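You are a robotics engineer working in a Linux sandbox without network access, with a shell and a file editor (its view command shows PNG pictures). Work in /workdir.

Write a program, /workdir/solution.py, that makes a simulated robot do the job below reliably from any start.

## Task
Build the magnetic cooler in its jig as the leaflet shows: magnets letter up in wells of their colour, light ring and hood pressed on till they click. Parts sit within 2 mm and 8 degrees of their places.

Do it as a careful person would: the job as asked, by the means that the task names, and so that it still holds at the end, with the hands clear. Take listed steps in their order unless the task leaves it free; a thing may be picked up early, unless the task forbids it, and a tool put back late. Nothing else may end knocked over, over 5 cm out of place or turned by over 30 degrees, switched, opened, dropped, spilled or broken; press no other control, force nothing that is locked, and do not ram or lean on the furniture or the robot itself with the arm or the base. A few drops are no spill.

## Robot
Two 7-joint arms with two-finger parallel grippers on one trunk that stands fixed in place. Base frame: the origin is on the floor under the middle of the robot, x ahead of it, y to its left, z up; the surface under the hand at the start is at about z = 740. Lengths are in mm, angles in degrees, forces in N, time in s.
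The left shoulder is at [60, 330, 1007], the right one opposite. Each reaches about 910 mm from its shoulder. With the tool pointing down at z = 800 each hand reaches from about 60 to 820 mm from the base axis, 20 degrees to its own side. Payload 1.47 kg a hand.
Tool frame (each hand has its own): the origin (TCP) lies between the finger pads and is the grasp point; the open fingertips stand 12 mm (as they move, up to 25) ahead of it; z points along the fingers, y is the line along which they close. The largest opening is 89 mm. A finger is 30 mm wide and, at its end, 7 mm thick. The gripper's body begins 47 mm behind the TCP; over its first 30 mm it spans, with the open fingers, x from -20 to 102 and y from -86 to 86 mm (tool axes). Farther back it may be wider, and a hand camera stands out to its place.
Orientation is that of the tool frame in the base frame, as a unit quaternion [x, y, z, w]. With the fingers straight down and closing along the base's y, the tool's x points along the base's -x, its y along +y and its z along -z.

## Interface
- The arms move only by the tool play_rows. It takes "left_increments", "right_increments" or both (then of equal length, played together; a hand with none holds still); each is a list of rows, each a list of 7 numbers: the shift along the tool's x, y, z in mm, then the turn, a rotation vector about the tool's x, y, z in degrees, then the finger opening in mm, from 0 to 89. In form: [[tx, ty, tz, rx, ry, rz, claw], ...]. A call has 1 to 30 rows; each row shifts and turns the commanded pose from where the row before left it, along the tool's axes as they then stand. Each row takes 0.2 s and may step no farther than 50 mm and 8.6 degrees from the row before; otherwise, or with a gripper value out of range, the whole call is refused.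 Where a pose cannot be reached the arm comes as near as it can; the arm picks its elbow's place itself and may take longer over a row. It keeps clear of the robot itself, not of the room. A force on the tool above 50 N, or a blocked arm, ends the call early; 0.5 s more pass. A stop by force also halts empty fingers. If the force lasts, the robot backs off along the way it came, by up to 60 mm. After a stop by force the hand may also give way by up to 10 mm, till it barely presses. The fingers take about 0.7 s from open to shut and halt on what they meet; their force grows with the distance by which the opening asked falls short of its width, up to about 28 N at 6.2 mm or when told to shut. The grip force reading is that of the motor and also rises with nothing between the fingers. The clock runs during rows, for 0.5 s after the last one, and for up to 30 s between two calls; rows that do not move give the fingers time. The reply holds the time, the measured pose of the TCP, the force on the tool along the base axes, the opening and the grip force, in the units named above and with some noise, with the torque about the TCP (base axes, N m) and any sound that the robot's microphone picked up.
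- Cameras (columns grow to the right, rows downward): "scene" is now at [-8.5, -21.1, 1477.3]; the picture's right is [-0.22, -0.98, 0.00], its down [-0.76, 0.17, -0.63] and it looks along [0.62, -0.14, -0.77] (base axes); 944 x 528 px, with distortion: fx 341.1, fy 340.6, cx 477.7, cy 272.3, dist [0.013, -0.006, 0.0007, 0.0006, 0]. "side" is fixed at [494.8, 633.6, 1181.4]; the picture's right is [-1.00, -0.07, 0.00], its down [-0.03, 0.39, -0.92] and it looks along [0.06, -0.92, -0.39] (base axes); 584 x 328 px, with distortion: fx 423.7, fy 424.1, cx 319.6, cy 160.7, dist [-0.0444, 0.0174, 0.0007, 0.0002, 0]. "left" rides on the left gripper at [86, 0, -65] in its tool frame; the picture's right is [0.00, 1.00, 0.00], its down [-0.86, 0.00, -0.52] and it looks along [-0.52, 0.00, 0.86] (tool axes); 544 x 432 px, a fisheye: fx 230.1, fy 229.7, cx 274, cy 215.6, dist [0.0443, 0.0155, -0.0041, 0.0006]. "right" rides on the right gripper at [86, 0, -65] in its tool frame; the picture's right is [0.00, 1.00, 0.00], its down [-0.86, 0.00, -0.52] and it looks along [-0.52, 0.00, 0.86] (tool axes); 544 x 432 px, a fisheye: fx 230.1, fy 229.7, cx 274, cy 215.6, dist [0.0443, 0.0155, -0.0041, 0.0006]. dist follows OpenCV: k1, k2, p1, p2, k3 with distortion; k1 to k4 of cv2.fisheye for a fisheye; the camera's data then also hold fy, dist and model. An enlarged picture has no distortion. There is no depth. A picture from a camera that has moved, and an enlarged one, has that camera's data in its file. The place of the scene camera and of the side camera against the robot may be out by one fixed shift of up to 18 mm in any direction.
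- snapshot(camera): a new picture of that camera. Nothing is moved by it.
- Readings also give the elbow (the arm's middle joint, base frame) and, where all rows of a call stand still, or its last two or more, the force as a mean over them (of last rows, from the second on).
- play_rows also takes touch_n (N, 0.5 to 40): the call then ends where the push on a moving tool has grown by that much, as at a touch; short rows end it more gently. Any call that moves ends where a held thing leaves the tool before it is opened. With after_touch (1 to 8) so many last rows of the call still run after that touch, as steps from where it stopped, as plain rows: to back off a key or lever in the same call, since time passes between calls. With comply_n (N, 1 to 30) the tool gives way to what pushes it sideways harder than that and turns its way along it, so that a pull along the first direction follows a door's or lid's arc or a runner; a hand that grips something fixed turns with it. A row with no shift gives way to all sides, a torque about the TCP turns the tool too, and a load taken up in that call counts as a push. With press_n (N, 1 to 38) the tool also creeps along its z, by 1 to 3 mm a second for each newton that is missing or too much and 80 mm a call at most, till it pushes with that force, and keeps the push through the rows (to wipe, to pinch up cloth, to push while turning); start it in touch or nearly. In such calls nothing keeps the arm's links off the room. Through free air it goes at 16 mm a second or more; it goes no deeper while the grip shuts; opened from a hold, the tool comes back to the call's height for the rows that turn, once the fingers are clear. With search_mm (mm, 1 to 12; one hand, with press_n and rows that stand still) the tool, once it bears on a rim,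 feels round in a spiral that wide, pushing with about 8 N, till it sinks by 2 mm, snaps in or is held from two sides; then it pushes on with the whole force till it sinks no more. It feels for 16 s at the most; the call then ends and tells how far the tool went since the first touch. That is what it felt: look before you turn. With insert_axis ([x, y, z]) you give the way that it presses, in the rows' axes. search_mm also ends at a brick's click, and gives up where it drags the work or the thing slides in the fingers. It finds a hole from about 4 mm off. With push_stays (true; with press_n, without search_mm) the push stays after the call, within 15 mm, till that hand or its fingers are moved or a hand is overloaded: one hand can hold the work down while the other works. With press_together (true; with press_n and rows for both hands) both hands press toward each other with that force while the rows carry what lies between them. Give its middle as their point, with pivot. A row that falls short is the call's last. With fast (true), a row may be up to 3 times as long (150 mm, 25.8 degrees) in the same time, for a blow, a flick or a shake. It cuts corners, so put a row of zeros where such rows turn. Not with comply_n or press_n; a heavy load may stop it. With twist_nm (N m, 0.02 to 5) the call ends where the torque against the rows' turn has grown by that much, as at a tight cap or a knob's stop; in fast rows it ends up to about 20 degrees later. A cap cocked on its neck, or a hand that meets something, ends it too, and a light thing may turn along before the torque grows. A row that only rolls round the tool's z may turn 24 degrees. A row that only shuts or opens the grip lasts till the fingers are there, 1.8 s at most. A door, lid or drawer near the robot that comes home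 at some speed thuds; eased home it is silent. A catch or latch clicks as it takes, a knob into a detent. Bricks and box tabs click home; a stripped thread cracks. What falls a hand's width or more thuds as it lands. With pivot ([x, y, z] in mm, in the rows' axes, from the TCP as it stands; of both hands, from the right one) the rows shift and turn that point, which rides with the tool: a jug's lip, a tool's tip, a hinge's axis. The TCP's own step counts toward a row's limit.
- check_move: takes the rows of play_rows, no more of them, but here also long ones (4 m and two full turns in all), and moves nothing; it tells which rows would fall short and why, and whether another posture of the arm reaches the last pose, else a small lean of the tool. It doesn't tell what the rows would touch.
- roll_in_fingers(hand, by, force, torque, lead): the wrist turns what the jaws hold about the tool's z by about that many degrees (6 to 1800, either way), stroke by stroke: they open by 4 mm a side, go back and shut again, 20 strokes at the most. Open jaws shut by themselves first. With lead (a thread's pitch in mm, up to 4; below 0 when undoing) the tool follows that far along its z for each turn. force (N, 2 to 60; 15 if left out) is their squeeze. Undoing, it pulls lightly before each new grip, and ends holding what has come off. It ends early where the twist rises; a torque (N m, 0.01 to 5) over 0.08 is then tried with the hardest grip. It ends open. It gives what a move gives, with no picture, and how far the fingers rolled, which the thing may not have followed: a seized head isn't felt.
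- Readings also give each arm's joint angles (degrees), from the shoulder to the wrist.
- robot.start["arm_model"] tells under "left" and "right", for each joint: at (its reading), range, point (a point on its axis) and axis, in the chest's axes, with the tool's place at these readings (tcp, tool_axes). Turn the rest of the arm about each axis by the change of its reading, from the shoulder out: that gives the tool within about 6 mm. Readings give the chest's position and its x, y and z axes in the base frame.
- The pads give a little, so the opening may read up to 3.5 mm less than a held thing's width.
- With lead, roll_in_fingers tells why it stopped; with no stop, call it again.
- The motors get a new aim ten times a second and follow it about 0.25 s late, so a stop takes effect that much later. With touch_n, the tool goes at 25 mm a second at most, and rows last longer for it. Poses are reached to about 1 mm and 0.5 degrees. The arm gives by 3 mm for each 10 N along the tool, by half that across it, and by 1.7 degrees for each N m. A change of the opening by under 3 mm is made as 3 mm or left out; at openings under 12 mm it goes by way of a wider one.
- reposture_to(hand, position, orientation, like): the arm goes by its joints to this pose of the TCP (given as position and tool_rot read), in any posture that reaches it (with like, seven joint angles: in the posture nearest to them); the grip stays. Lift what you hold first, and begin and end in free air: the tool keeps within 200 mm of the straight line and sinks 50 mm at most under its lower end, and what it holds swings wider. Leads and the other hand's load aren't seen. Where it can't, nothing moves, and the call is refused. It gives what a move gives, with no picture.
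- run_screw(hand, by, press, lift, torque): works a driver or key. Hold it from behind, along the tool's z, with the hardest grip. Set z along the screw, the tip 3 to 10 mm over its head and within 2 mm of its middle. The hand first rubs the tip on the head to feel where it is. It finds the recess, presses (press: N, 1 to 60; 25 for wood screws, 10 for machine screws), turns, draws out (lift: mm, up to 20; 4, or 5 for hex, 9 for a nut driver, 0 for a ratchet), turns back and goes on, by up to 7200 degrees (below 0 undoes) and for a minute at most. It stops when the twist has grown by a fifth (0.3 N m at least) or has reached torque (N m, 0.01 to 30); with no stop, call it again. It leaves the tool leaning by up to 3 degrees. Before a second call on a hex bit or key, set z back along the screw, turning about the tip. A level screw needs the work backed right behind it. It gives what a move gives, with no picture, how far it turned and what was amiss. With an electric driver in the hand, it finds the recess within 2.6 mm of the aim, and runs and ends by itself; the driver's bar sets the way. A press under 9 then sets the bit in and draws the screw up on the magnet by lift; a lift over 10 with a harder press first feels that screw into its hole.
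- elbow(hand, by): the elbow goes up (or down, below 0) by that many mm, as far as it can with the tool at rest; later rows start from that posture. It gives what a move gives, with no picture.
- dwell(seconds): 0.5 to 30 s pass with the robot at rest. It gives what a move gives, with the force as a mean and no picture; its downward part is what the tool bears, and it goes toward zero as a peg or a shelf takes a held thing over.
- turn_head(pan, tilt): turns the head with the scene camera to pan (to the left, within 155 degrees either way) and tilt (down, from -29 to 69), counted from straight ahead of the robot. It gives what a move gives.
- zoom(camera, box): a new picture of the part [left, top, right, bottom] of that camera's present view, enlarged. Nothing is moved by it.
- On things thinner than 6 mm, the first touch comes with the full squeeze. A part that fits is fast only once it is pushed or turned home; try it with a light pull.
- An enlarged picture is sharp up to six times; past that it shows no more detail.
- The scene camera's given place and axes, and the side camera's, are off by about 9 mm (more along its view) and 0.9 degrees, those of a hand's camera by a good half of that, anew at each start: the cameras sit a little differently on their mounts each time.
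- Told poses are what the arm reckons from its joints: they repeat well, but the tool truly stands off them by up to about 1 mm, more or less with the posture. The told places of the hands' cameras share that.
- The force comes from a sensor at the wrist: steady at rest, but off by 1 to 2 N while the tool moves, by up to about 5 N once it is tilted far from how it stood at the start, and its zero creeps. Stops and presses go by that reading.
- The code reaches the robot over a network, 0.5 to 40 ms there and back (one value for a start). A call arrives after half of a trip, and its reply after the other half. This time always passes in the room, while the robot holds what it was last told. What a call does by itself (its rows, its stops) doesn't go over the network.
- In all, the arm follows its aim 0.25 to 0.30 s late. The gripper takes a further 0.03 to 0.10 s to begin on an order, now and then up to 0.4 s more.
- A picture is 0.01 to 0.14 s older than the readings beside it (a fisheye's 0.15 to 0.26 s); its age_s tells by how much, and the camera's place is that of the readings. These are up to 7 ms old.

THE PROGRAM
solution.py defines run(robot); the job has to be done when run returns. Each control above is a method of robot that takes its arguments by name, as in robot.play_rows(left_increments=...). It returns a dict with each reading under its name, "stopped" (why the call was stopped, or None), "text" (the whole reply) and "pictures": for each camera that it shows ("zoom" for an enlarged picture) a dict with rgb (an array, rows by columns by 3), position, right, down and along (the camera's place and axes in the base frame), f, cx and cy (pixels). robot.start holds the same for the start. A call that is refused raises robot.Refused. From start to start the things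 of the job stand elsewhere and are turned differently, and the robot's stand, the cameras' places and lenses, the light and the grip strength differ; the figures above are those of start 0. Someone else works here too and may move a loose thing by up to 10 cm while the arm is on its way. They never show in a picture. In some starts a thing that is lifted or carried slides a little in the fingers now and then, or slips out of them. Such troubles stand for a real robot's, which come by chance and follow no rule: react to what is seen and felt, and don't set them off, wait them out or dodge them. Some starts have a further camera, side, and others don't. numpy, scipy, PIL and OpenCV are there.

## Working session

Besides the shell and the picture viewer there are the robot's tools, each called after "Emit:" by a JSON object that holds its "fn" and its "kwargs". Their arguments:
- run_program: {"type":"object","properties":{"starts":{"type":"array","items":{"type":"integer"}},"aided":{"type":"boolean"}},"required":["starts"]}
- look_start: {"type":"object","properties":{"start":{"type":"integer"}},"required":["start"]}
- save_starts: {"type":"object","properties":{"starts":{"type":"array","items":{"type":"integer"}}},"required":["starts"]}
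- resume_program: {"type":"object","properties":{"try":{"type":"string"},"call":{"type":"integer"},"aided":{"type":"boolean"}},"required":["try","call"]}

Start 0 reads:
time: 0.0
left_position: [457.3, 198.2, 1067.4]
left_tool_rot: [0.0, 1.0, 0.001, 0.0]
left_force: [0.0, 0.0, 0.0]
left_ft_torque: [0.0, 0.0, 0.0]
left_opening: 88.8
left_grip_force: 0.0
left_joint angles: [66.4, -16.4, -41.5, 112.7, -11.0, 79.9, -152.0]
left_elbow: [74.0, 385.1, 1298.8]
right_position: [407.9, -218.5, 1088.5]
right_tool_rot: [-0.001, 1.0, 0.0, 0.0]
right_force: [0.0, 0.1, 0.0]
right_ft_torque: [-0.01, 0.0, 0.0]
right_opening: 88.8
right_grip_force: 0.0
right_joint angles: [78.8, -34.5, -44.0, 117.4, -23.2, 89.0, -139.4]
right_elbow: [70.0, -469.1, 1270.1]
chest position: [0.1, 0.1, 1007.0]
chest axes: [[1.0, 0.0004, 0.0], [-0.0004, 1.0, 0.0], [0.0, 0.0, 1.0]]
head pan, tilt: [-12.7, 50.7]
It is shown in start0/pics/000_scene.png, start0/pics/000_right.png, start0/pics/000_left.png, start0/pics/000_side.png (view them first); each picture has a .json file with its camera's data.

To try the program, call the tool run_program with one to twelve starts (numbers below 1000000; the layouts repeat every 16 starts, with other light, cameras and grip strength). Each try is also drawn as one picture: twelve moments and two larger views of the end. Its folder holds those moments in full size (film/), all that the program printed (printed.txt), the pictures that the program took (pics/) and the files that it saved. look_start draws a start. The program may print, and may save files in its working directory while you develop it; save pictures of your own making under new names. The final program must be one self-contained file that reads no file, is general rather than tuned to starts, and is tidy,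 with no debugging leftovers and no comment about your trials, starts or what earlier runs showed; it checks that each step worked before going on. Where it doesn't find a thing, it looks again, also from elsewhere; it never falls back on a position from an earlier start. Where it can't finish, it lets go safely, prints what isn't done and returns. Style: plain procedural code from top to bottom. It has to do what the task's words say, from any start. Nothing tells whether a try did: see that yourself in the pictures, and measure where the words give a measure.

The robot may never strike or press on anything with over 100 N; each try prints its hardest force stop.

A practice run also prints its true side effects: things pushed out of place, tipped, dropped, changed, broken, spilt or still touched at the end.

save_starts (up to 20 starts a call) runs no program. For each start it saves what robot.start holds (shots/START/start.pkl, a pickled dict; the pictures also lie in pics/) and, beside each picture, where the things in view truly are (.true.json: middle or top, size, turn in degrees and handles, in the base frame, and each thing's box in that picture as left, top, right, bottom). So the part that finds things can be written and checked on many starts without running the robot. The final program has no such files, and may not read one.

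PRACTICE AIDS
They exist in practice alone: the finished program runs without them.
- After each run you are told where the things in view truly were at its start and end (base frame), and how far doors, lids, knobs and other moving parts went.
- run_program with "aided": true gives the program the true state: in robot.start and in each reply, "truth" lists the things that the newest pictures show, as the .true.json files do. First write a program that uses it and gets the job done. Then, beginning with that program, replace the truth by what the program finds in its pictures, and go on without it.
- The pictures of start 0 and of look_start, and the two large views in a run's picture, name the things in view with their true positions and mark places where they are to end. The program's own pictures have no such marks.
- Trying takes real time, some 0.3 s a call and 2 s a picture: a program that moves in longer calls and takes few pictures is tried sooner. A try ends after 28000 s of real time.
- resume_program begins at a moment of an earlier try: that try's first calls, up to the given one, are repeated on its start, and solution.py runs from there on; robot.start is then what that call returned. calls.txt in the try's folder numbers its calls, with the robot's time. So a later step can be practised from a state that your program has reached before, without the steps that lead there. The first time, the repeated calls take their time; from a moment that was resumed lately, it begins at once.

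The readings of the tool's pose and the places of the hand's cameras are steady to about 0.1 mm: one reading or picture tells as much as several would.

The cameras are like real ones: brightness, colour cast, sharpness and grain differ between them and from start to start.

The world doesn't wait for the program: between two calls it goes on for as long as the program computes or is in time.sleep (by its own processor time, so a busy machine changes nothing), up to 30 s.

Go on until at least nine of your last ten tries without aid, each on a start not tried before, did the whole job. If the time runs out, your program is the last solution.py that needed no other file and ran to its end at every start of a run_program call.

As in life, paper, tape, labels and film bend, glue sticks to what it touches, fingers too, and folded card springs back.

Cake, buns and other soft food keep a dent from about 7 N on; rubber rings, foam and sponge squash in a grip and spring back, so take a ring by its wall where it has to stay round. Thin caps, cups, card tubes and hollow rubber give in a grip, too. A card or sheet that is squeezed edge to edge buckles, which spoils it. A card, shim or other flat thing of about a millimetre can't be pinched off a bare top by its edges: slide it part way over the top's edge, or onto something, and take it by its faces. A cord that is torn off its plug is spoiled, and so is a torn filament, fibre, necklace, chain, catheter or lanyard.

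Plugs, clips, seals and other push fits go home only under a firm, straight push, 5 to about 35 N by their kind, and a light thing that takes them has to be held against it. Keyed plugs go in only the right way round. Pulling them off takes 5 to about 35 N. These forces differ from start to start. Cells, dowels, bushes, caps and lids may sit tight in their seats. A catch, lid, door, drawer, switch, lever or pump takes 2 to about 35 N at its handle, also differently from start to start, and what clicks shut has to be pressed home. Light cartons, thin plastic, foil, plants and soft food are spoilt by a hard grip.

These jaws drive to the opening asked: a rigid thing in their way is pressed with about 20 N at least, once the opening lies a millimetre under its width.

```bash
cd /workdir; ls -laR . | head -50; cat start0/pics/*.json; nproc; free -g
```

```text
.:
total 16
drwxr-xr-x  4 agent agent 4096 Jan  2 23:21 .
drwxr-xr-x 22 root  root  4096 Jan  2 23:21 ..
drwxr-xr-x  2 agent agent 4096 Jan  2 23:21 pics
drwxr-xr-x  3 agent agent 4096 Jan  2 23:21 start0

./pics:
total 8
drwxr-xr-x 2 agent agent 4096 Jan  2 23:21 .
drwxr-xr-x 4 agent agent 4096 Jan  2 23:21 ..

./start0:
total 12
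drwxr-xr-x 3 agent agent 4096 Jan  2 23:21 .
drwxr-xr-x 4 agent agent 4096 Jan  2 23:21 ..
drwxr-xr-x 2 agent agent 4096 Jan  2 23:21 pics

./start0/pics:
total 1656
drwxr-xr-x 2 agent agent   4096 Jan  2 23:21 .
drwxr-xr-x 3 agent agent   4096 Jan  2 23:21 ..
-rw-r--r-- 1 agent agent    269 Jan  1  1970 000_left.json
-rw-r--r-- 1 agent agent 336003 Jan  1  1970 000_left.png
-rw-r--r-- 1 agent agent    268 Jan  1  1970 000_right.json
-rw-r--r-- 1 agent agent 334465 Jan  1  1970 000_right.png
-rw-r--r-- 1 agent agent    272 Jan  1  1970 000_scene.json
-rw-r--r-- 1 agent agent 721226 Jan  1  1970 000_scene.png
-rw-r--r-- 1 agent agent    274 Jan  1  1970 000_side.json
-rw-r--r-- 1 agent agent 268812 Jan  1  1970 000_side.png
{"position": [370.9, 198.2, 1131.8], "right": [0.0009, 1.0, 0.0015], "down": [0.8558, -0.0015, 0.5173], "along": [0.5173, 0.0008, -0.8558], "f": 230.1, "cx": 274.0, "cy": 215.6, "fy": 229.7, "dist": [0.0443, 0.0155, -0.0041, 0.0006], "model": "fisheye", "age_s": 0.171}{"position": [322.2, -218.1, 1153.3], "right": [-0.0005, 1.0, -0.0], "down": [0.8558, 0.0004, 0.5174], "along": [0.5174, 0.0002, -0.8558], "f": 230.1, "cx": 274.0, "cy": 215.6, "fy": 229.7, "dist": [0.0443, 0.0155, -0.0041, 0.0006], "model": "fisheye", "age_s": 0.169}{"position": [-8.5, -21.1, 1477.3], "right": [-0.2194, -0.9756, 0.0], "down": [-0.7554, 0.1699, -0.6328], "along": [0.6174, -0.1389, -0.7743], "f": 341.1, "cx": 477.7, "cy": 272.3, "fy": 340.6, "dist": [0.013, -0.006, 0.0007, 0.0006, 0], "model": "radial", "age_s": 0.078}{"position": [494.8, 633.6, 1181.4], "right": [-0.9978, -0.0657, 0.0], "down": [-0.0255, 0.3871, -0.9217], "along": [0.0606, -0.9197, -0.388], "f": 423.7, "cx": 319.6, "cy": 160.7, "fy": 424.1, "dist": [-0.0444, 0.0174, 0.0007, 0.0002, 0], "model": "radial",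 "age_s": 0.091}2
               total        used        free      shared  buff/cache   available
Mem:               3           0           3           0           0           3
Swap:              0           0           0
```

View /workdir/start0/pics/000_scene.png

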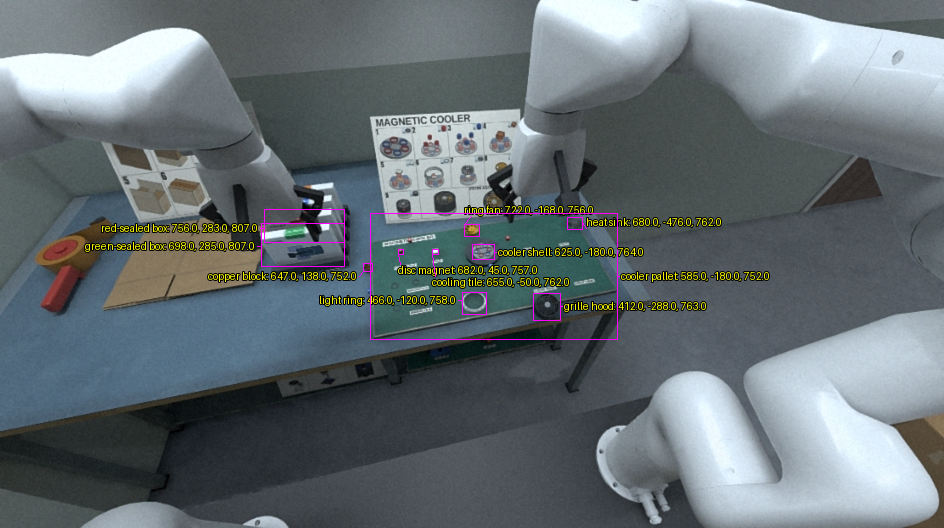

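View /workdir/start0/pics/000_right.png

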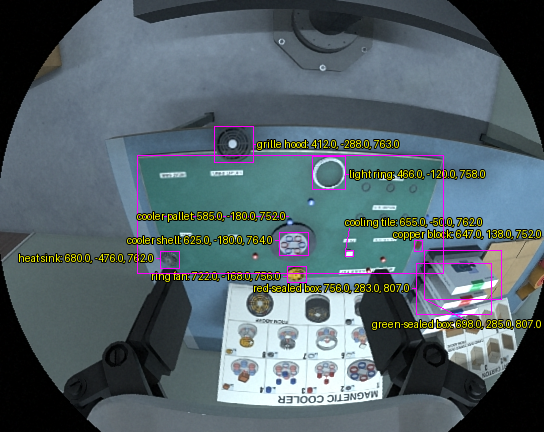

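View /workdir/start0/pics/000_left.png

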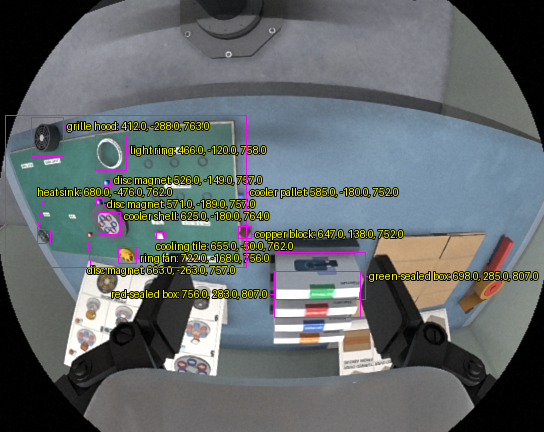

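View /workdir/start0/pics/000_side.png

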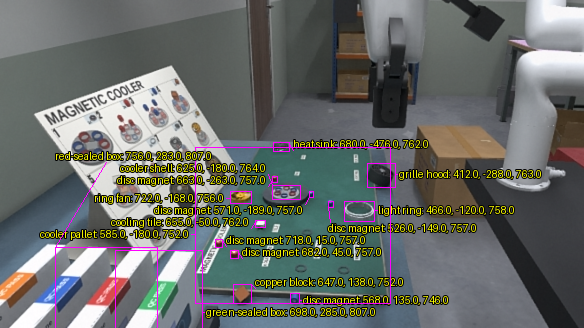

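Emit:
{"fn": "save_starts", "kwargs": {"starts": [0,1,2,3,4,5,6,7,8,9,10,11,12,13,14,15]}}

```text
shots/0: start.pkl, pics/000_scene.true.json, pics/000_right.true.json, pics/000_left.true.json, pics/000_side.true.json
shots/1: start.pkl, pics/000_scene.true.json, pics/000_right.true.json, pics/000_left.true.json, pics/000_side.true.json
shots/2: start.pkl, pics/000_scene.true.json, pics/000_right.true.json, pics/000_left.true.json, pics/000_side.true.json
shots/3: start.pkl, pics/000_scene.true.json, pics/000_right.true.json, pics/000_left.true.json, pics/000_side.true.json
shots/4: start.pkl, pics/000_scene.true.json, pics/000_right.true.json, pics/000_left.true.json, pics/000_side.true.json
shots/5: start.pkl, pics/000_scene.true.json, pics/000_right.true.json, pics/000_left.true.json, pics/000_side.true.json
shots/6: start.pkl, pics/000_scene.true.json, pics/000_right.true.json, pics/000_left.true.json, pics/000_side.true.json
shots/7: start.pkl, pics/000_scene.true.json, pics/000_right.true.json, pics/000_left.true.json, pics/000_side.true.json
shots/8: start.pkl, pics/000_scene.true.json, pics/000_right.true.json, pics/000_left.true.json, pics/000_side.true.json
shots/9: start.pkl, pics/000_scene.true.json, pics/000_right.true.json, pics/000_left.true.json, pics/000_side.true.json
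shots/10: start.pkl, pics/000_scene.true.json, pics/000_right.true.json, pics/000_left.true.json, pics/000_side.true.json
shots/11: start.pkl, pics/000_scene.true.json, pics/000_right.true.json, pics/000_left.true.json, pics/000_side.true.json
shots/12: start.pkl, pics/000_scene.true.json, pics/000_right.true.json, pics/000_left.true.json, pics/000_side.true.json
shots/13: start.pkl, pics/000_scene.true.json, pics/000_right.true.json, pics/000_left.true.json, pics/000_side.true.json
shots/14: start.pkl, pics/000_scene.true.json, pics/000_right.true.json, pics/000_left.true.json, pics/000_side.true.json
shots/15: start.pkl, pics/000_scene.true.json, pics/000_right.true.json, pics/000_left.true.json, pics/000_side.true.json
```

```bash
cd /workdir; cat > solution.py <<'E'
import numpy as np
from PIL import Image
def run(robot):
    print({k:(v if k not in('pictures',) else list(v)) for k,v in robot.start.items()})
    r=robot.zoom(camera='scene',box=[360,100,540,230])
    print(r['text'])
    print({k:(v if k!='rgb' else v.shape) for k,v in r['pictures']['zoom'].items()})
    r=robot.zoom(camera='right',box=[205,275,395,410])
    print({k:(v if k!='rgb' else v.shape) for k,v in r['pictures']['zoom'].items()})
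    r=robot.zoom(camera='right',box=[250,205,340,285])
    print({k:(v if k!='rgb' else v.shape) for k,v in r['pictures']['zoom'].items()})
    r=robot.zoom(camera='scene',box=[350,200,630,350])
    r=robot.zoom(camera='side',box=[30,60,240,250])
E
```

```text
(no output)
```

Emit:
{"fn": "run_program", "kwargs": {"starts": [0], "aided": true}}

```text
start 0: the program ran to its end; ended at 0 s after 5 calls; force stops 0; side effects: none; picture: runs/002_start0/film.png
truly, at the start (base frame, mm): disc magnet middle [718.0, 15.0, 757.0], turned 57.0 degrees; disc magnet middle [571.0, -189.0, 757.0], turned -19.0 degrees; disc magnet middle [663.0, -263.0, 757.0], turned -176.0 degrees; disc magnet middle [568.0, 135.0, 746.0], turned 0.0 degrees; disc magnet middle [682.0, 45.0, 757.0], turned 138.0 degrees; disc magnet middle [526.0, -149.0, 757.0], turned -109.0 degrees; copper block middle [647.0, 138.0, 752.0], turned 143.0 degrees; cooling tile middle [655.0, -50.0, 762.0], turned -90.0 degrees; heat sink middle [680.0, -476.0, 762.0], turned -9.0 degrees; ring fan middle [722.0, -168.0, 756.0], turned 161.0 degrees; light ring middle [466.0, -120.0, 758.0], turned -14.0 degrees; grille hood middle [412.0, -288.0, 763.0], turned 150.0 degrees; green-sealed box middle [698.0, 285.0, 807.0], turned -90.0 degrees; cooler pallet middle [585.0, -180.0, 752.0], turned -90.0 degrees; cooler shell middle [625.0, -180.0, 764.0], turned -90.0 degrees; red-sealed box middle [756.0, 283.0, 807.0], turned -90.0 degrees
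truly, at the end (base frame, mm): disc magnet middle [718.0, 15.0, 757.0], turned 57.0 degrees; disc magnet middle [571.0, -189.0, 757.0], turned -19.0 degrees; disc magnet middle [663.0, -263.0, 757.0], turned -176.0 degrees; disc magnet middle [568.0, 135.0, 746.0], turned 0.0 degrees; disc magnet middle [682.0, 45.0, 757.0], turned 138.0 degrees; disc magnet middle [526.0, -149.0, 757.0], turned -109.0 degrees; copper block middle [647.0, 138.0, 752.0], turned 143.0 degrees; cooling tile middle [655.0, -50.0, 762.0], turned -90.0 degrees; heat sink middle [680.0, -476.0, 762.0], turned -9.0 degrees; ring fan middle [722.0, -168.0, 756.0], turned 161.0 degrees; light ring middle [466.0, -120.0, 758.0], turned -14.0 degrees; grille hood middle [412.0, -288.0, 763.0], turned 150.0 degrees; green-sealed box middle [698.0, 285.0, 807.0], turned -90.0 degrees; cooler pallet middle [585.0, -180.0, 752.0], turned -90.0 degrees; cooler shell middle [625.0, -180.0, 764.0], turned -90.0 degrees; red-sealed box middle [756.0, 283.0, 807.0], turned -90.0 degrees
': 'red-sealed box', 'centre': [756.0, 283.0, 807.0], 'size': [165.0, 25.0, 126.0], 'yaw': -90.0, 'tilt': 0, 'foot_top_z': [744.0, 870.0]}], 'pictures': ['scene', 'right', 'left', 'side'], 'arm_model': {'left': {'at': [66.42, -16.4, -41.51, 112.71, -11.05, 79.95, -152.01], 'range': [[-175.0, 175.0], [-116.0, 118.0], [-175.0, 175.0], [-3.0, 181.0], [-175.0, 175.0], [-95.0, 178.0], [-175.0, 175.0]], 'point': [[60.0, 330.0, 0.0], [60.0, 330.0, 0.0], [26.9, 405.8, 281.1], [73.9, 385.2, 292.2], [390.2, 233.5, 307.1], [390.2, 233.5, 307.1], [457.3, 197.9, 210.0]], 'axis': [[0.0, 0.0, -1.0], [0.9165, 0.4, 0.0], [0.113, -0.2588, -0.9593], [0.432, 0.8822, -0.1872], [-0.869, 0.4627, 0.1752], [0.4702, 0.8825, 0.0015], [-0.0002, -0.0016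, 1.0]], 'slides': [False, False, False, False, False, False, False], 'tcp': [457.3, 198.1, 60.2], 'tool_axes': [[-1.0, 0.001, -0.0002], [0.001, 1.0, 0.0016], [0.0002, 0.0016, -1.0]]}, 'right': {'at': [78.8, -34.47, -44.02, 117.35, -23.19, 88.98, -139.37], 'range': [[-175.0, 175.0], [-116.0, 118.0], [-175.0, 175.0], [-3.0, 181.0], [-175.0, 175.0], [-95.0, 178.0], [-175.0, 175.0]], 'point': [[60.0, -330.0, 0.0], [60.0, -330.0, 0.0], [27.8, -492.7, 241.5], [69.6, -469.2, 262.9], [350.1, -268.4, 328.2], [350.1, -268.4, 328.2], [407.8, -218.8, 231.3]], 'axis': [[0.0, 0.0, 1.0], [-0.981, 0.1942, 0.0], [-0.1099, -0.5552, 0.8244], [-0.5941, 0.7017, 0.3934], [0.7583, 0.6517, -0.0172], [-0.6518, 0.7584, -0.0003], [0.0007, 0.0001, -1.0]], 'slides': [False, False, False, False, False, False, False], 'tcp': [407.9, -218.8, 81.5], 'tool_axes': [[-1.0, -0.0008, -0.0007], [-0.0008, 1.0, 0.0001], [0.0007, 0.0001, -1.0]]}}}
4.03 times; it has an f, cx and cy of its own
{'position': array([  -8.5,  -21.1, 1477.3]), 'right': array([-0.2197, -0.9756,  0.    ]), 'down': array([-0.7554,  0.1701, -0.6328]), 'along': array([ 0.6173, -0.1391, -0.7743]), 'f': 1373.7, 'cx': 583.4, 'cy': 693.6, 'age_s': 0.095, 'rgb': (523, 944, 3)}
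{'position': array([ 322.1, -218.3, 1153.3]), 'right': array([-3.e-04,  1.e+00, -2.e-04]), 'down': array([8.558e-01, 4.000e-04, 5.174e-01]), 'along': array([ 5.174e-01, -1.000e-04, -8.558e-01]), 'f': 482.5, 'cx': 188.3, 'cy': -78.2, 'age_s': 0.182, 'rgb': (544, 544, 3)}
{'position': array([ 322.1, -218.3, 1153.3]), 'right': array([-2.e-04,  1.e+00, -2.e-04]), 'down': array([8.558e-01, 3.000e-04, 5.174e-01]), 'along': array([ 5.174e-01, -1.000e-04, -8.558e-01]), 'f': 1326.9, 'cx': 142.8, 'cy': 92.2, 'age_s': 0.179, 'rgb': (544, 544, 3)}
```

```bash
cd /workdir; ls -R runs | head -40; cat runs/002_start0/printed.txt | head -c 9000; cat shots/0/pics/000_side.true.json
```

```text
runs:
002_start0

runs/002_start0:
calls.txt
film
film.png
pics
printed.txt
solution.py

runs/002_start0/film:
00_0s.png
01_0s.png
02_0s.png
03_0s.png
04_0s.png
05_0s.png
06_0s.png
07_0s.png
08_0s.png
09_0s.png
10_0s.png
11_0s.png

runs/002_start0/pics:
000_left.json
000_left.png
000_right.json
000_right.png
000_scene.json
000_scene.png
000_side.json
000_side.png
001_zoom.json
001_zoom.png
002_zoom.json
002_zoom.png
003_zoom.json
003_zoom.png
{'stopped': None, 'text': 'time: 0.0\nleft_position: [457.3, 198.2, 1067.4]\nleft_tool_rot: [0.0, 1.0, 0.001, 0.0]\nleft_force: [0.0, 0.0, 0.0]\nleft_ft_torque: [0.0, 0.0, 0.0]\nleft_opening: 88.8\nleft_grip_force: 0.0\nleft_joint angles: [66.4, -16.4, -41.5, 112.7, -11.0, 79.9, -152.0]\nleft_elbow: [74.0, 385.1, 1298.8]\nright_position: [407.9, -218.5, 1088.5]\nright_tool_rot: [-0.001, 1.0, 0.0, 0.0]\nright_force: [0.0, 0.1, 0.0]\nright_ft_torque: [-0.01, 0.0, 0.0]\nright_opening: 88.8\nright_grip_force: 0.0\nright_joint angles: [78.8, -34.5, -44.0, 117.4, -23.2, 89.0, -139.4]\nright_elbow: [70.0, -469.1, 1270.1]\nchest position: [0.1, 0.1, 1007.0]\nchest axes: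 [[1.0, 0.0004, 0.0], [-0.0004, 1.0, 0.0], [0.0, 0.0, 1.0]]\nhead pan, tilt: [-12.7, 50.7]', 'time': 0.0, 'left_position': [457.3, 198.2, 1067.4], 'left_tool_rot': [0.0, 1.0, 0.001, 0.0], 'left_force': [0.0, 0.0, 0.0], 'left_ft_torque': [0.0, 0.0, 0.0], 'left_opening': 88.8, 'left_grip_force': 0.0, 'left_joint angles': [66.4, -16.4, -41.5, 112.7, -11.0, 79.9, -152.0], 'left_elbow': [74.0, 385.1, 1298.8], 'right_position': [407.9, -218.5, 1088.5], 'right_tool_rot': [-0.001, 1.0, 0.0, 0.0], 'right_force': [0.0, 0.1, 0.0], 'right_ft_torque': [-0.01, 0.0, 0.0], 'right_opening': 88.8, 'right_grip_force': 0.0, 'right_joint angles': [78.8, -34.5, -44.0, 117.4, -23.2, 89.0, -139.4], 'right_elbow': [70.0, -469.1, 1270.1], 'chest position': [0.1, 0.1, 1007.0], 'chest axes': [[1.0, 0.0004, 0.0], [-0.0004, 1.0, 0.0], [0.0, 0.0, 1.0]], 'head pan, tilt': [-12.7, 50.7], 'truth': [{'name': 'disc magnet', 'centre': [718.0, 15.0, 757.0], 'size': [12.0, 12.0, 10.0], 'yaw': 57.0, 'tilt': 0, 'foot_top_z': [752.0, 762.0]}, {'name': 'disc magnet', 'centre': [571.0, -189.0, 757.0], 'size': [12.0, 12.0, 10.0], 'yaw': -19.0, 'tilt': 0, 'foot_top_z': [752.0, 762.0]}, {'name': 'disc magnet', 'centre': [663.0, -263.0, 757.0], 'size': [12.0, 12.0, 10.0], 'yaw': -176.0, 'tilt': 0, 'foot_top_z': [752.0, 762.0]}, {'name': 'disc magnet', 'centre': [568.0, 135.0, 746.0], 'size': [12.0, 12.0, 10.0], 'yaw': 0.0, 'tilt': 90, 'foot_top_z': [739.0, 753.0]}, {'name': 'disc magnet', 'centre': [682.0, 45.0, 757.0], 'size': [12.0, 12.0, 10.0], 'yaw': 138.0, 'tilt': 0, 'foot_top_z': [752.0, 762.0]}, {'name': 'disc magnet', 'centre': [526.0, -149.0, 757.0], 'size': [12.0, 12.0, 10.0], 'yaw': -109.0, 'tilt': 0, 'foot_top_z': [752.0, 762.0]}, {'name': 'copper block', 'centre': [647.0, 138.0, 752.0], 'size': [18.0, 18.0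, 12.0], 'yaw': 143.0, 'tilt': 42, 'foot_top_z': [740.0, 765.0]}, {'name': 'cooling tile', 'centre': [655.0, -50.0, 762.0], 'size': [15.0, 15.0, 4.0], 'yaw': -90.0, 'tilt': 0, 'foot_top_z': [760.0, 764.0]}, {'name': 'heat sink', 'centre': [680.0, -476.0, 762.0], 'size': [44.0, 44.0, 21.0], 'yaw': -9.0, 'tilt': 0, 'foot_top_z': [752.0, 773.0]}, {'name': 'ring fan', 'centre': [722.0, -168.0, 756.0], 'size': [44.0, 44.0, 8.0], 'yaw': 161.0, 'tilt': 0, 'foot_top_z': [752.0, 760.0]}, {'name': 'light ring', 'centre': [466.0, -120.0, 758.0], 'size': [60.0, 60.0, 12.0], 'yaw': -14.0, 'tilt': 0, 'foot_top_z': [752.0, 764.0]}, {'name': 'grille hood', 'centre': [412.0, -288.0, 763.0], 'size': [60.0, 60.0, 28.0], 'yaw': 150.0, 'tilt': 18, 'foot_top_z': [737.0, 789.0]}, {'name': 'green-sealed box', 'centre': [698.0, 285.0, 807.0], 'size': [165.0, 25.0, 126.0], 'yaw': -90.0, 'tilt': 0, 'foot_top_z': [744.0, 870.0]}, {'name': 'cooler pallet', 'centre': [585.0, -180.0, 752.0], 'size': [620.0, 320.0, 24.0], 'yaw': -90.0, 'tilt': 0, 'foot_top_z': [740.0, 764.0]}, {'name': 'cooler shell', 'centre': [625.0, -180.0, 764.0], 'size': [60.0, 60.0, 8.0], 'yaw': -90.0, 'tilt': 0, 'foot_top_z': [760.0, 768.0]}, {'name': 'red-sealed box', 'centre': [756.0, 283.0, 807.0], 'size': [165.0, 25.0, 126.0], 'yaw': -90.0, 'tilt': 0, 'foot_top_z': [744.0, 870.0]}], 'pictures': ['scene', 'right', 'left', 'side'], 'arm_model': {'left': {'at': [66.42, -16.4, -41.51, 112.71, -11.05, 79.95, -152.01], 'range': [[-175.0, 175.0], [-116.0, 118.0], [-175.0, 175.0], [-3.0, 181.0], [-175.0, 175.0], [-95.0, 178.0], [-175.0, 175.0]], 'point': [[60.0, 330.0, 0.0], [60.0, 330.0, 0.0], [26.9, 405.8, 281.1], [73.9, 385.2, 292.2], [390.2, 233.5, 307.1], [390.2, 233.5, 307.1], [457.3, 197.9, 210.0]], 'axis': [[0.0, 0.0, -1.0],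 [0.9165, 0.4, 0.0], [0.113, -0.2588, -0.9593], [0.432, 0.8822, -0.1872], [-0.869, 0.4627, 0.1752], [0.4702, 0.8825, 0.0015], [-0.0002, -0.0016, 1.0]], 'slides': [False, False, False, False, False, False, False], 'tcp': [457.3, 198.1, 60.2], 'tool_axes': [[-1.0, 0.001, -0.0002], [0.001, 1.0, 0.0016], [0.0002, 0.0016, -1.0]]}, 'right': {'at': [78.8, -34.47, -44.02, 117.35, -23.19, 88.98, -139.37], 'range': [[-175.0, 175.0], [-116.0, 118.0], [-175.0, 175.0], [-3.0, 181.0], [-175.0, 175.0], [-95.0, 178.0], [-175.0, 175.0]], 'point': [[60.0, -330.0, 0.0], [60.0, -330.0, 0.0], [27.8, -492.7, 241.5], [69.6, -469.2, 262.9], [350.1, -268.4, 328.2], [350.1, -268.4, 328.2], [407.8, -218.8, 231.3]], 'axis': [[0.0, 0.0, 1.0], [-0.981, 0.1942, 0.0], [-0.1099, -0.5552, 0.8244], [-0.5941, 0.7017, 0.3934], [0.7583, 0.6517, -0.0172], [-0.6518, 0.7584, -0.0003], [0.0007, 0.0001, -1.0]], 'slides': [False, False, False, False, False, False, False], 'tcp': [407.9, -218.8, 81.5], 'tool_axes': [[-1.0, -0.0008, -0.0007], [-0.0008, 1.0, 0.0001], [0.0007, 0.0001, -1.0]]}}}
4.03 times; it has an f, cx and cy of its own
{'position': array([  -8.5,  -21.1, 1477.3]), 'right': array([-0.2197, -0.9756,  0.    ]), 'down': array([-0.7554,  0.1701, -0.6328]), 'along': array([ 0.6173, -0.1391, -0.7743]), 'f': 1373.7, 'cx': 583.4, 'cy': 693.6, 'age_s': 0.095, 'rgb': (523, 944, 3)}
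{'position': array([ 322.1, -218.3, 1153.3]), 'right': array([-3.e-04,  1.e+00, -2.e-04]), 'down': array([8.558e-01, 4.000e-04, 5.174e-01]), 'along': array([ 5.174e-01, -1.000e-04, -8.558e-01]), 'f': 482.5, 'cx': 188.3, 'cy': -78.2, 'age_s': 0.182, 'rgb': (544, 544, 3)}
{'position': array([ 322.1, -218.3, 1153.3]), 'right': array([-2.e-04,  1.e+00, -2.e-04]), 'down': array([8.558e-01, 3.000e-04, 5.174e-01]), 'along': array([ 5.174e-01, -1.000e-04, -8.558e-01]), 'f': 1326.9, 'cx': 142.8, 'cy': 92.2, 'age_s': 0.179, 'rgb': (544, 544, 3)}
{"time_s": 0.0, "things": [{"name": "disc magnet", "centre": [718.0, 15.0, 757.0], "size": [12.0, 12.0, 10.0], "yaw": 57.0, "tilt": 0, "foot_top_z": [752.0, 762.0], "box": [215, 239, 222, 247]}, {"name": "disc magnet", "centre": [571.0, -189.0, 757.0], "size": [12.0, 12.0, 10.0], "yaw": -19.0, "tilt": 0, "foot_top_z": [752.0, 762.0], "box": [309, 191, 313, 197]}, {"name": "disc magnet", "centre": [663.0, -263.0, 757.0], "size": [12.0, 12.0, 10.0], "yaw": -176.0, "tilt": 0, "foot_top_z": [752.0, 762.0], "box": [272, 176, 277, 182]}, {"name": "disc magnet", "centre": [568.0, 135.0, 746.0], "size": [12.0, 12.0, 10.0], "yaw": 0.0, "tilt": 90, "foot_top_z": [739.0, 753.0], "box": [290, 293, 299, 303]}, {"name": "disc magnet", "centre": [682.0, 45.0, 757.0], "size": [12.0, 12.0, 10.0], "yaw": 138.0, "tilt": 0, "foot_top_z": [752.0, 762.0], "box": [230, 250, 238, 258]}, {"name": "disc magnet", "centre": [526.0, -149.0, 757.0], "size": [12.0, 12.0, 10.0], "yaw": -109.0, "tilt": 0, "foot_top_z": [752.0, 762.0], "box": [328, 201, 333, 207]}, {"name": "copper block", "centre": [647.0, 138.0, 752.0], "size": [18.0, 18.0, 12.0], "yaw": 143.0, "tilt": 42, "foot_top_z": [740.0, 765.0], "box": [233, 284, 251, 303]}, {"name": "cooling tile", "centre": [655.0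, -50.0, 762.0], "size": [15.0, 15.0, 4.0], "yaw": -90.0, "tilt": 0, "foot_top_z": [760.0, 764.0], "box": [255, 220, 265, 227]}, {"name": "heat sink", "centre": [680.0, -476.0, 762.0], "size": [44.0, 44.0, 21.0], "yaw": -9.0, "tilt": 0, "foot_top_z": [752.0, 773.0], "box": [273, 142, 289, 151]}, {"name": "ring fan", "centre": [722.0, -168.0, 756.0], "size": [44.0, 44.0, 8.0], "yaw": 161.0, "tilt": 0, "foot_top_z": [752.0, 760.0], "box": [230, 191, 251, 203]}, {"name": "light ring", "centre": [466.0, -120.0, 758.0], "size": [60.0, 60.0, 12.0], "yaw": -14.0, "tilt": 0, "foot_top_z": [752.0, 764.0], "box": [344, 201, 374, 221]}, {"name": "grille hood", "centre": [412.0, -288.0, 763.0], "size": [60.0, 60.0, 28.0], "yaw": 150.0, "tilt": 18, "foot_top_z": [737.0, 789.0], "box": [367, 163, 395, 187]}, {"name": "green-sealed box", "centre": [698.0, 285.0, 807.0], "size": [165.0, 25.0, 126.0], "yaw": -90.0, "tilt": 0, "foot_top_z": [744.0, 870.0], "box": [115, 250, 202, 344]}, {"name": "cooler pallet", "centre": [585.0, -180.0, 752.0], "size": [620.0, 320.0, 24.0], "yaw": -90.0, "tilt": 0, "foot_top_z": [740.0, 764.0], "box": [195, 147, 390, 303]}, {"name": "cooler shell", "centre": [625.0, -180.0, 764.0], "size": [60.0, 60.0, 8.0], "yaw": -90.0, "tilt": 0, "foot_top_z": [760.0, 768.0], "box": [272, 185, 300, 199]}, {"name": "red-sealed box", "centre": [756.0, 283.0, 807.0], "size": [165.0, 25.0, 126.0], "yaw": -90.0, "tilt": 0, "foot_top_z": [744.0, 870.0], "box": [55, 247, 157, 343]}]}
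```

View /workdir/runs/002_start0/pics/001_zoom.png

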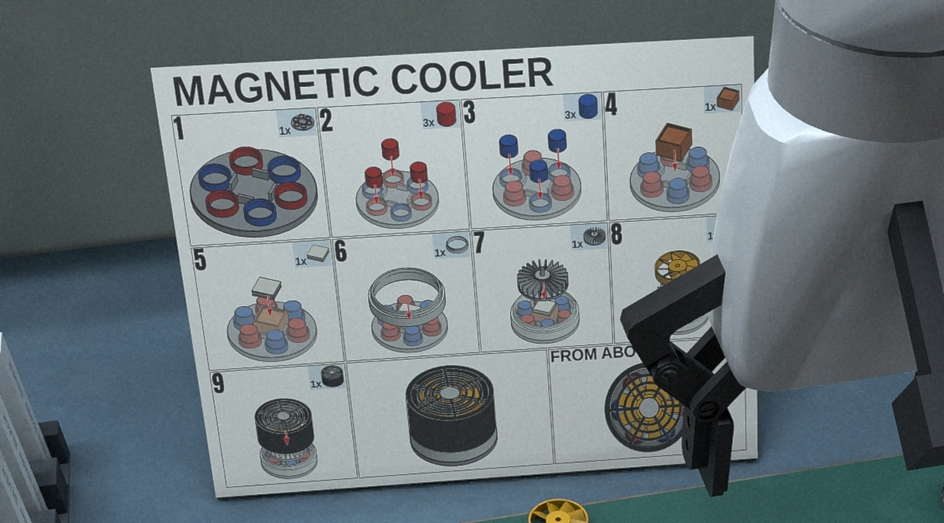

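View /workdir/runs/002_start0/pics/002_zoom.png

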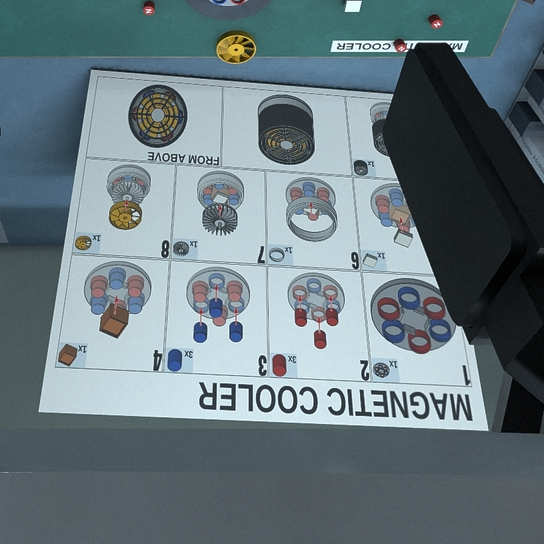

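View /workdir/runs/002_start0/pics/003_zoom.png

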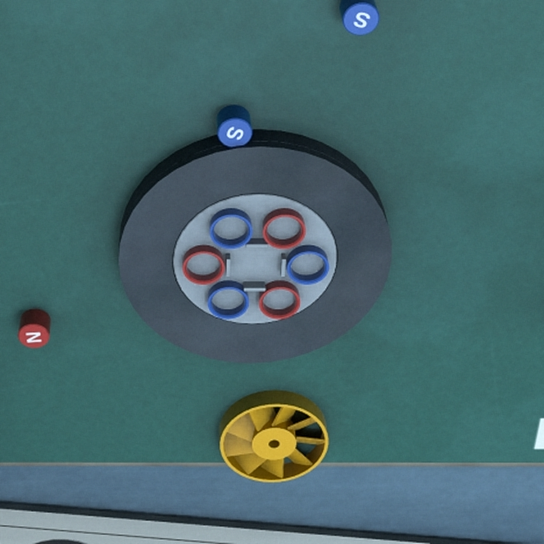

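View /workdir/runs/002_start0/pics/004_zoom.png

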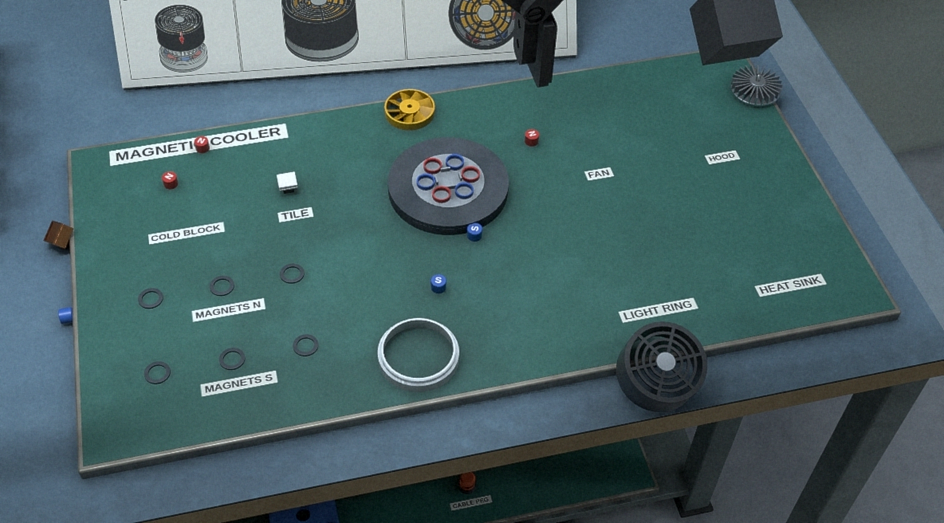

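```bash
cd /workdir; cat > /tmp/t.py <<'E'
import json,glob,pickle
for s in range(16):
    th={}
    for f in glob.glob(f'shots/{s}/pics/*.true.json'):
        for t in json.load(open(f))['things']:
            th[(t['name'],tuple(t['centre']))]=t
    st=pickle.load(open(f'shots/{s}/start.pkl','rb'))
    print('==',s,list(st['pictures']),st['left_position'],st['right_position'],st['chest position'],st['head pan, tilt'])
    print('; '.join(f"{k[0].split()[-1]} {[int(x) for x in k[1]]} y{int(t['yaw'])}"+(f" T{t['tilt']}" if t['tilt'] else '') for k,t in sorted(th.items())))
E
python3 /tmp/t.py
```

```text
== 0 ['scene', 'right', 'left', 'side'] [457.3, 198.2, 1067.4] [407.9, -218.5, 1088.5] [0.1, 0.1, 1007.0] [-12.7, 50.7]
pallet [585, -180, 752] y-90; shell [625, -180, 764] y-90; tile [655, -50, 762] y-90; block [647, 138, 752] y143 T42; magnet [526, -149, 757] y-109; magnet [568, 135, 746] y0 T90; magnet [571, -189, 757] y-19; magnet [663, -263, 757] y-176; magnet [682, 45, 757] y138; magnet [718, 15, 757] y57; box [698, 285, 807] y-90; hood [412, -288, 763] y150 T18; sink [680, -476, 762] y-9; ring [466, -120, 758] y-14; box [756, 283, 807] y-90; fan [722, -168, 756] y161
== 1 ['scene', 'right', 'left', 'side'] [491.4, 22.4, 1057.7] [506.8, -419.7, 1003.6] [0.1, -0.0, 1007.1] [-9.7, 55.0]
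leaflet [804, -20, 873] y-78; pallet [485, -130, 752] y-90; shell [525, -130, 764] y-90; tile [555, 0, 762] y-90; block [381, 121, 759] y132 T5; magnet [426, 29, 757] y-80; magnet [470, -100, 757] y-57; magnet [522, -202, 757] y-94; magnet [547, -65, 757] y125; magnet [616, 56, 757] y-129; magnet [636, -177, 757] y68; box [598, 335, 807] y-90; hood [606, -363, 766] y-102; sink [448, -292, 762] y-35; ring [365, -222, 758] y-103; fan [404, -371, 756] y-126
== 2 ['scene', 'right', 'left', 'side'] [427.9, 176.7, 1026.7] [436.0, -154.8, 1041.2] [0.1, -0.1, 1006.9] [-7.7, 55.4]
pallet [485, -30, 752] y-90; shell [525, -30, 764] y-90; tile [555, 100, 762] y-90; block [551, 137, 758] y-106; magnet [367, -51, 757] y-178; magnet [385, -103, 757] y51; magnet [470, 169, 758] y92; magnet [475, 267, 757] y-163; magnet [546, 44, 757] y60; magnet [585, 215, 757] y63; box [598, 435, 807] y-90; hood [548, -316, 766] y70; sink [447, -300, 762] y178; ring [357, -199, 758] y-127; box [656, 433, 807] y-90; fan [486, -169, 756] y48
== 3 ['scene', 'right', 'left', 'side'] [381.2, 89.7, 1098.3] [430.8, -253.6, 1075.0] [0.1, -0.1, 1006.9] [-6.5, 54.7]
pallet [535, -130, 752] y-90; shell [575, -130, 764] y-90; tile [605, 0, 762] y-90; block [526, 23, 759] y84 T5; magnet [488, -145, 757] y117; magnet [541, -186, 757] y133; magnet [584, 136, 757] y36; magnet [592, -60, 757] y49; magnet [639, 104, 757] y50; magnet [702, 15, 745] y-67; hood [367, -258, 764] y75 T21; sink [665, -159, 762] y13; ring [472, -214, 758] y-5; fan [663, -61, 756] y-23
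== 4 ['scene', 'right', 'left', 'side'] [422.7, 188.5, 1051.0] [422.3, -189.4, 1042.4] [-0.0, 0.0, 1007.0] [-6.9, 51.4]
pallet [635, -30, 752] y-90; shell [675, -30, 764] y-90; tile [705, 100, 762] y-90; block [667, 268, 758] y-9; magnet [495, 248, 757] y95; magnet [541, 9, 757] y56; magnet [674, 229, 757] y47; magnet [735, 195, 757] y157; magnet [748, 241, 757] y44; magnet [763, -49, 757] y88; hood [725, -324, 766] y-21; sink [562, -133, 762] y-44; ring [518, 73, 758] y60; fan [583, -207, 756] y78
== 5 ['scene', 'right', 'left', 'side'] [449.1, 289.9, 1000.3] [442.1, -137.8, 1057.8] [0.1, 0.1, 1006.9] [-4.1, 51.0]
pallet [635, 20, 752] y-90; shell [675, 20, 764] y-90; tile [705, 150, 762] y-90; block [514, 93, 758] y-75; magnet [468, 223, 745] y-74; magnet [480, 190, 757] y45; magnet [532, -81, 757] y-18; magnet [563, -32, 757] y84; magnet [662, 256, 757] y-172; magnet [662, 308, 757] y-139; box [748, 485, 807] y-90; hood [780, 79, 766] y-102; sink [739, -233, 762] y115; ring [614, -288, 758] y-127; box [806, 483, 807] y-90; fan [726, -149, 756] y-132
== 6 ['scene', 'right', 'left', 'side'] [361.5, 150.3, 1091.0] [441.9, -302.5, 1021.7] [0.0, 0.1, 1007.1] [-16.7, 57.2]
pallet [485, -30, 752] y-90; shell [525, -30, 764] y-90; tile [555, 100, 762] y-90; block [518, 57, 758] y-141; magnet [331, 104, 757] y-71; magnet [364, 213, 757] y142; magnet [392, -5, 757] y124; magnet [420, 36, 757] y-11; magnet [549, 174, 757] y71; magnet [654, -58, 745] y22; hood [596, -272, 766] y99; sink [464, -289, 762] y-31; ring [356, -111, 758] y121; fan [379, -296, 756] y91
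== 7 ['scene', 'right', 'left', 'side'] [474.7, 360.0, 1040.8] [383.8, -76.9, 1061.4] [0.0, 0.2, 1007.0] [1.0, 55.5]
box [714, 485, 807] y-90; pallet [485, 20, 752] y-90; shell [525, 20, 764] y-90; tile [555, 150, 762] y-90; block [425, 203, 758] y-13; magnet [342, 217, 757] y18; magnet [483, -117, 757] y6; magnet [527, 122, 757] y81; magnet [544, 236, 757] y37; magnet [638, -140, 757] y-84; box [598, 485, 807] y-90; hood [389, -263, 766] y103; sink [472, -187, 762] y-133; ring [371, -142, 758] y124; box [656, 483, 807] y-90; fan [415, 44, 756] y1
== 8 ['scene', 'right', 'left', 'side'] [444.6, 128.5, 1022.0] [373.3, -273.2, 1091.8] [0.1, -0.1, 1007.0] [-12.0, 52.8]
pallet [535, -130, 752] y-90; shell [575, -130, 764] y-90; tile [605, 0, 762] y-90; block [486, -174, 758] y-45; magnet [403, 74, 757] y-79; magnet [587, -187, 757] y-51; magnet [588, 85, 757] y-147; magnet [649, -96, 757] y-54; magnet [652, -259, 757] y-130; magnet [663, 24, 757] y128; box [648, 335, 807] y-90; hood [566, -354, 766] y-29; sink [364, -119, 758] y18 T29; ring [470, 61, 759] y93 T2; box [706, 333, 807] y-90; fan [676, -417, 756] y-43
== 9 ['scene', 'right', 'left', 'side'] [380.6, 262.6, 1098.8] [454.6, -88.3, 1022.1] [-0.1, -0.0, 1007.0] [-6.9, 51.4]
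pallet [635, 20, 752] y-90; shell [675, 20, 764] y-90; tile [705, 150, 762] y-90; block [603, 158, 759] y128 T6; magnet [467, 7, 745] y10; magnet [467, 143, 746] y-90 T90; magnet [536, -145, 757] y-27; magnet [568, 317, 757] y142; magnet [682, 301, 757] y-16; magnet [777, 44, 757] y111; hood [710, -169, 766] y66; sink [537, -303, 757] y37 T27; ring [558, 93, 758] y-99; fan [586, -23, 756] y119
== 10 ['scene', 'right', 'left', 'side'] [385.0, 71.7, 1077.3] [453.8, -409.3, 1032.0] [-0.0, 0.0, 1007.0] [-14.2, 55.0]
pallet [485, -180, 752] y-90; shell [525, -180, 764] y-90; tile [555, -50, 762] y-90; block [565, -242, 758] y-167; magnet [317, -124, 746] y-90 T90; magnet [356, -26, 757] y-59; magnet [361, 90, 757] y27; magnet [376, 43, 757] y47; magnet [490, 74, 757] y-147; magnet [641, -43, 757] y-81; box [598, 285, 807] y-90; hood [342, -205, 766] y-102; sink [469, -358, 762] y76; ring [407, -108, 758] y-174; box [656, 283, 807] y-90; fan [586, -366, 756] y-168
== 11 ['scene', 'right', 'left', 'side'] [407.8, 218.7, 1060.3] [439.5, -146.0, 1003.2] [0.0, 0.1, 1007.0] [-0.5, 51.3]
pallet [585, 20, 752] y-90; shell [625, 20, 764] y-90; tile [655, 150, 762] y-90; block [419, 123, 749] y90 T90; magnet [462, 276, 757] y-36; magnet [522, 210, 757] y-104; magnet [561, 251, 757] y-105; magnet [567, -91, 757] y-7; magnet [604, -78, 757] y2; magnet [710, 175, 757] y159; hood [589, -173, 766] y38; sink [726, -90, 762] y134; ring [731, -177, 758] y-4; fan [441, 54, 756] y24
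== 12 ['scene', 'right', 'left', 'side'] [436.9, 152.5, 1007.6] [409.6, -216.1, 1046.5] [-0.2, 0.0, 1007.0] [9.4, 42.3]
pallet [585, -130, 752] y-90; shell [625, -130, 764] y-90; tile [655, 0, 762] y-90; block [605, 77, 758] y-174; magnet [430, 64, 757] y120; magnet [466, 41, 757] y71; magnet [574, -163, 757] y-149; magnet [598, 10, 757] y-94; magnet [676, 149, 757] y-45; magnet [736, 68, 757] y-32; box [698, 335, 807] y-90; hood [724, -53, 766] y-179; sink [505, -186, 762] y154; ring [663, -324, 758] y94; box [756, 333, 807] y-90; fan [728, -146, 756] y9
== 13 ['scene', 'right', 'left', 'side'] [454.2, 89.0, 1007.9] [399.4, -233.2, 1081.0] [0.1, 0.0, 1007.0] [-3.8, 53.4]
pallet [585, -130, 752] y-90; shell [625, -130, 764] y-90; tile [655, 0, 762] y-90; block [699, -108, 758] y-9; magnet [480, -158, 757] y174; magnet [540, 169, 757] y41; magnet [582, 153, 757] y133; magnet [614, 60, 757] y36; magnet [624, -209, 757] y62; magnet [720, -67, 757] y170; box [698, 335, 807] y-90; hood [478, -376, 766] y-63; sink [412, -278, 757] y-118 T27; ring [626, -301, 758] y-106; box [756, 333, 807] y-90; fan [717, -263, 756] y-19
== 14 ['scene', 'right', 'left', 'side'] [389.5, 37.4, 1073.4] [402.0, -350.0, 1093.4] [0.1, -0.2, 1007.0] [-13.3, 57.1]
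pallet [485, -80, 752] y-90; shell [525, -80, 764] y-90; tile [555, 50, 762] y-90; block [438, -60, 758] y164; magnet [298, 78, 745] y-127 T180; magnet [340, 155, 757] y62; magnet [359, 32, 757] y-61; magnet [370, 223, 757] y62; magnet [382, -156, 757] y144; magnet [613, 130, 757] y-79; hood [591, -170, 766] y-127; sink [599, -325, 762] y-145; ring [501, -388, 758] y54; fan [328, -268, 756] y-32
== 15 ['scene', 'right', 'left', 'side'] [429.5, 173.1, 1051.1] [405.3, -224.1, 1090.5] [-0.1, 0.2, 1007.1] [-13.4, 53.3]
pallet [535, -130, 752] y-90; shell [575, -130, 764] y-90; tile [605, 0, 762] y-90; block [706, -133, 750] y27 T54; magnet [409, -156, 757] y-10; magnet [430, -305, 757] y-128; magnet [589, 162, 757] y158; magnet [598, -46, 757] y0; magnet [601, 108, 757] y-177; magnet [640, 105, 757] y-60; box [648, 335, 807] y-90; hood [465, -231, 766] y76; sink [368, -221, 760] y16 T39; ring [431, -68, 758] y120; box [706, 333, 807] y-90; fan [537, 15, 757] y-170 T2
```

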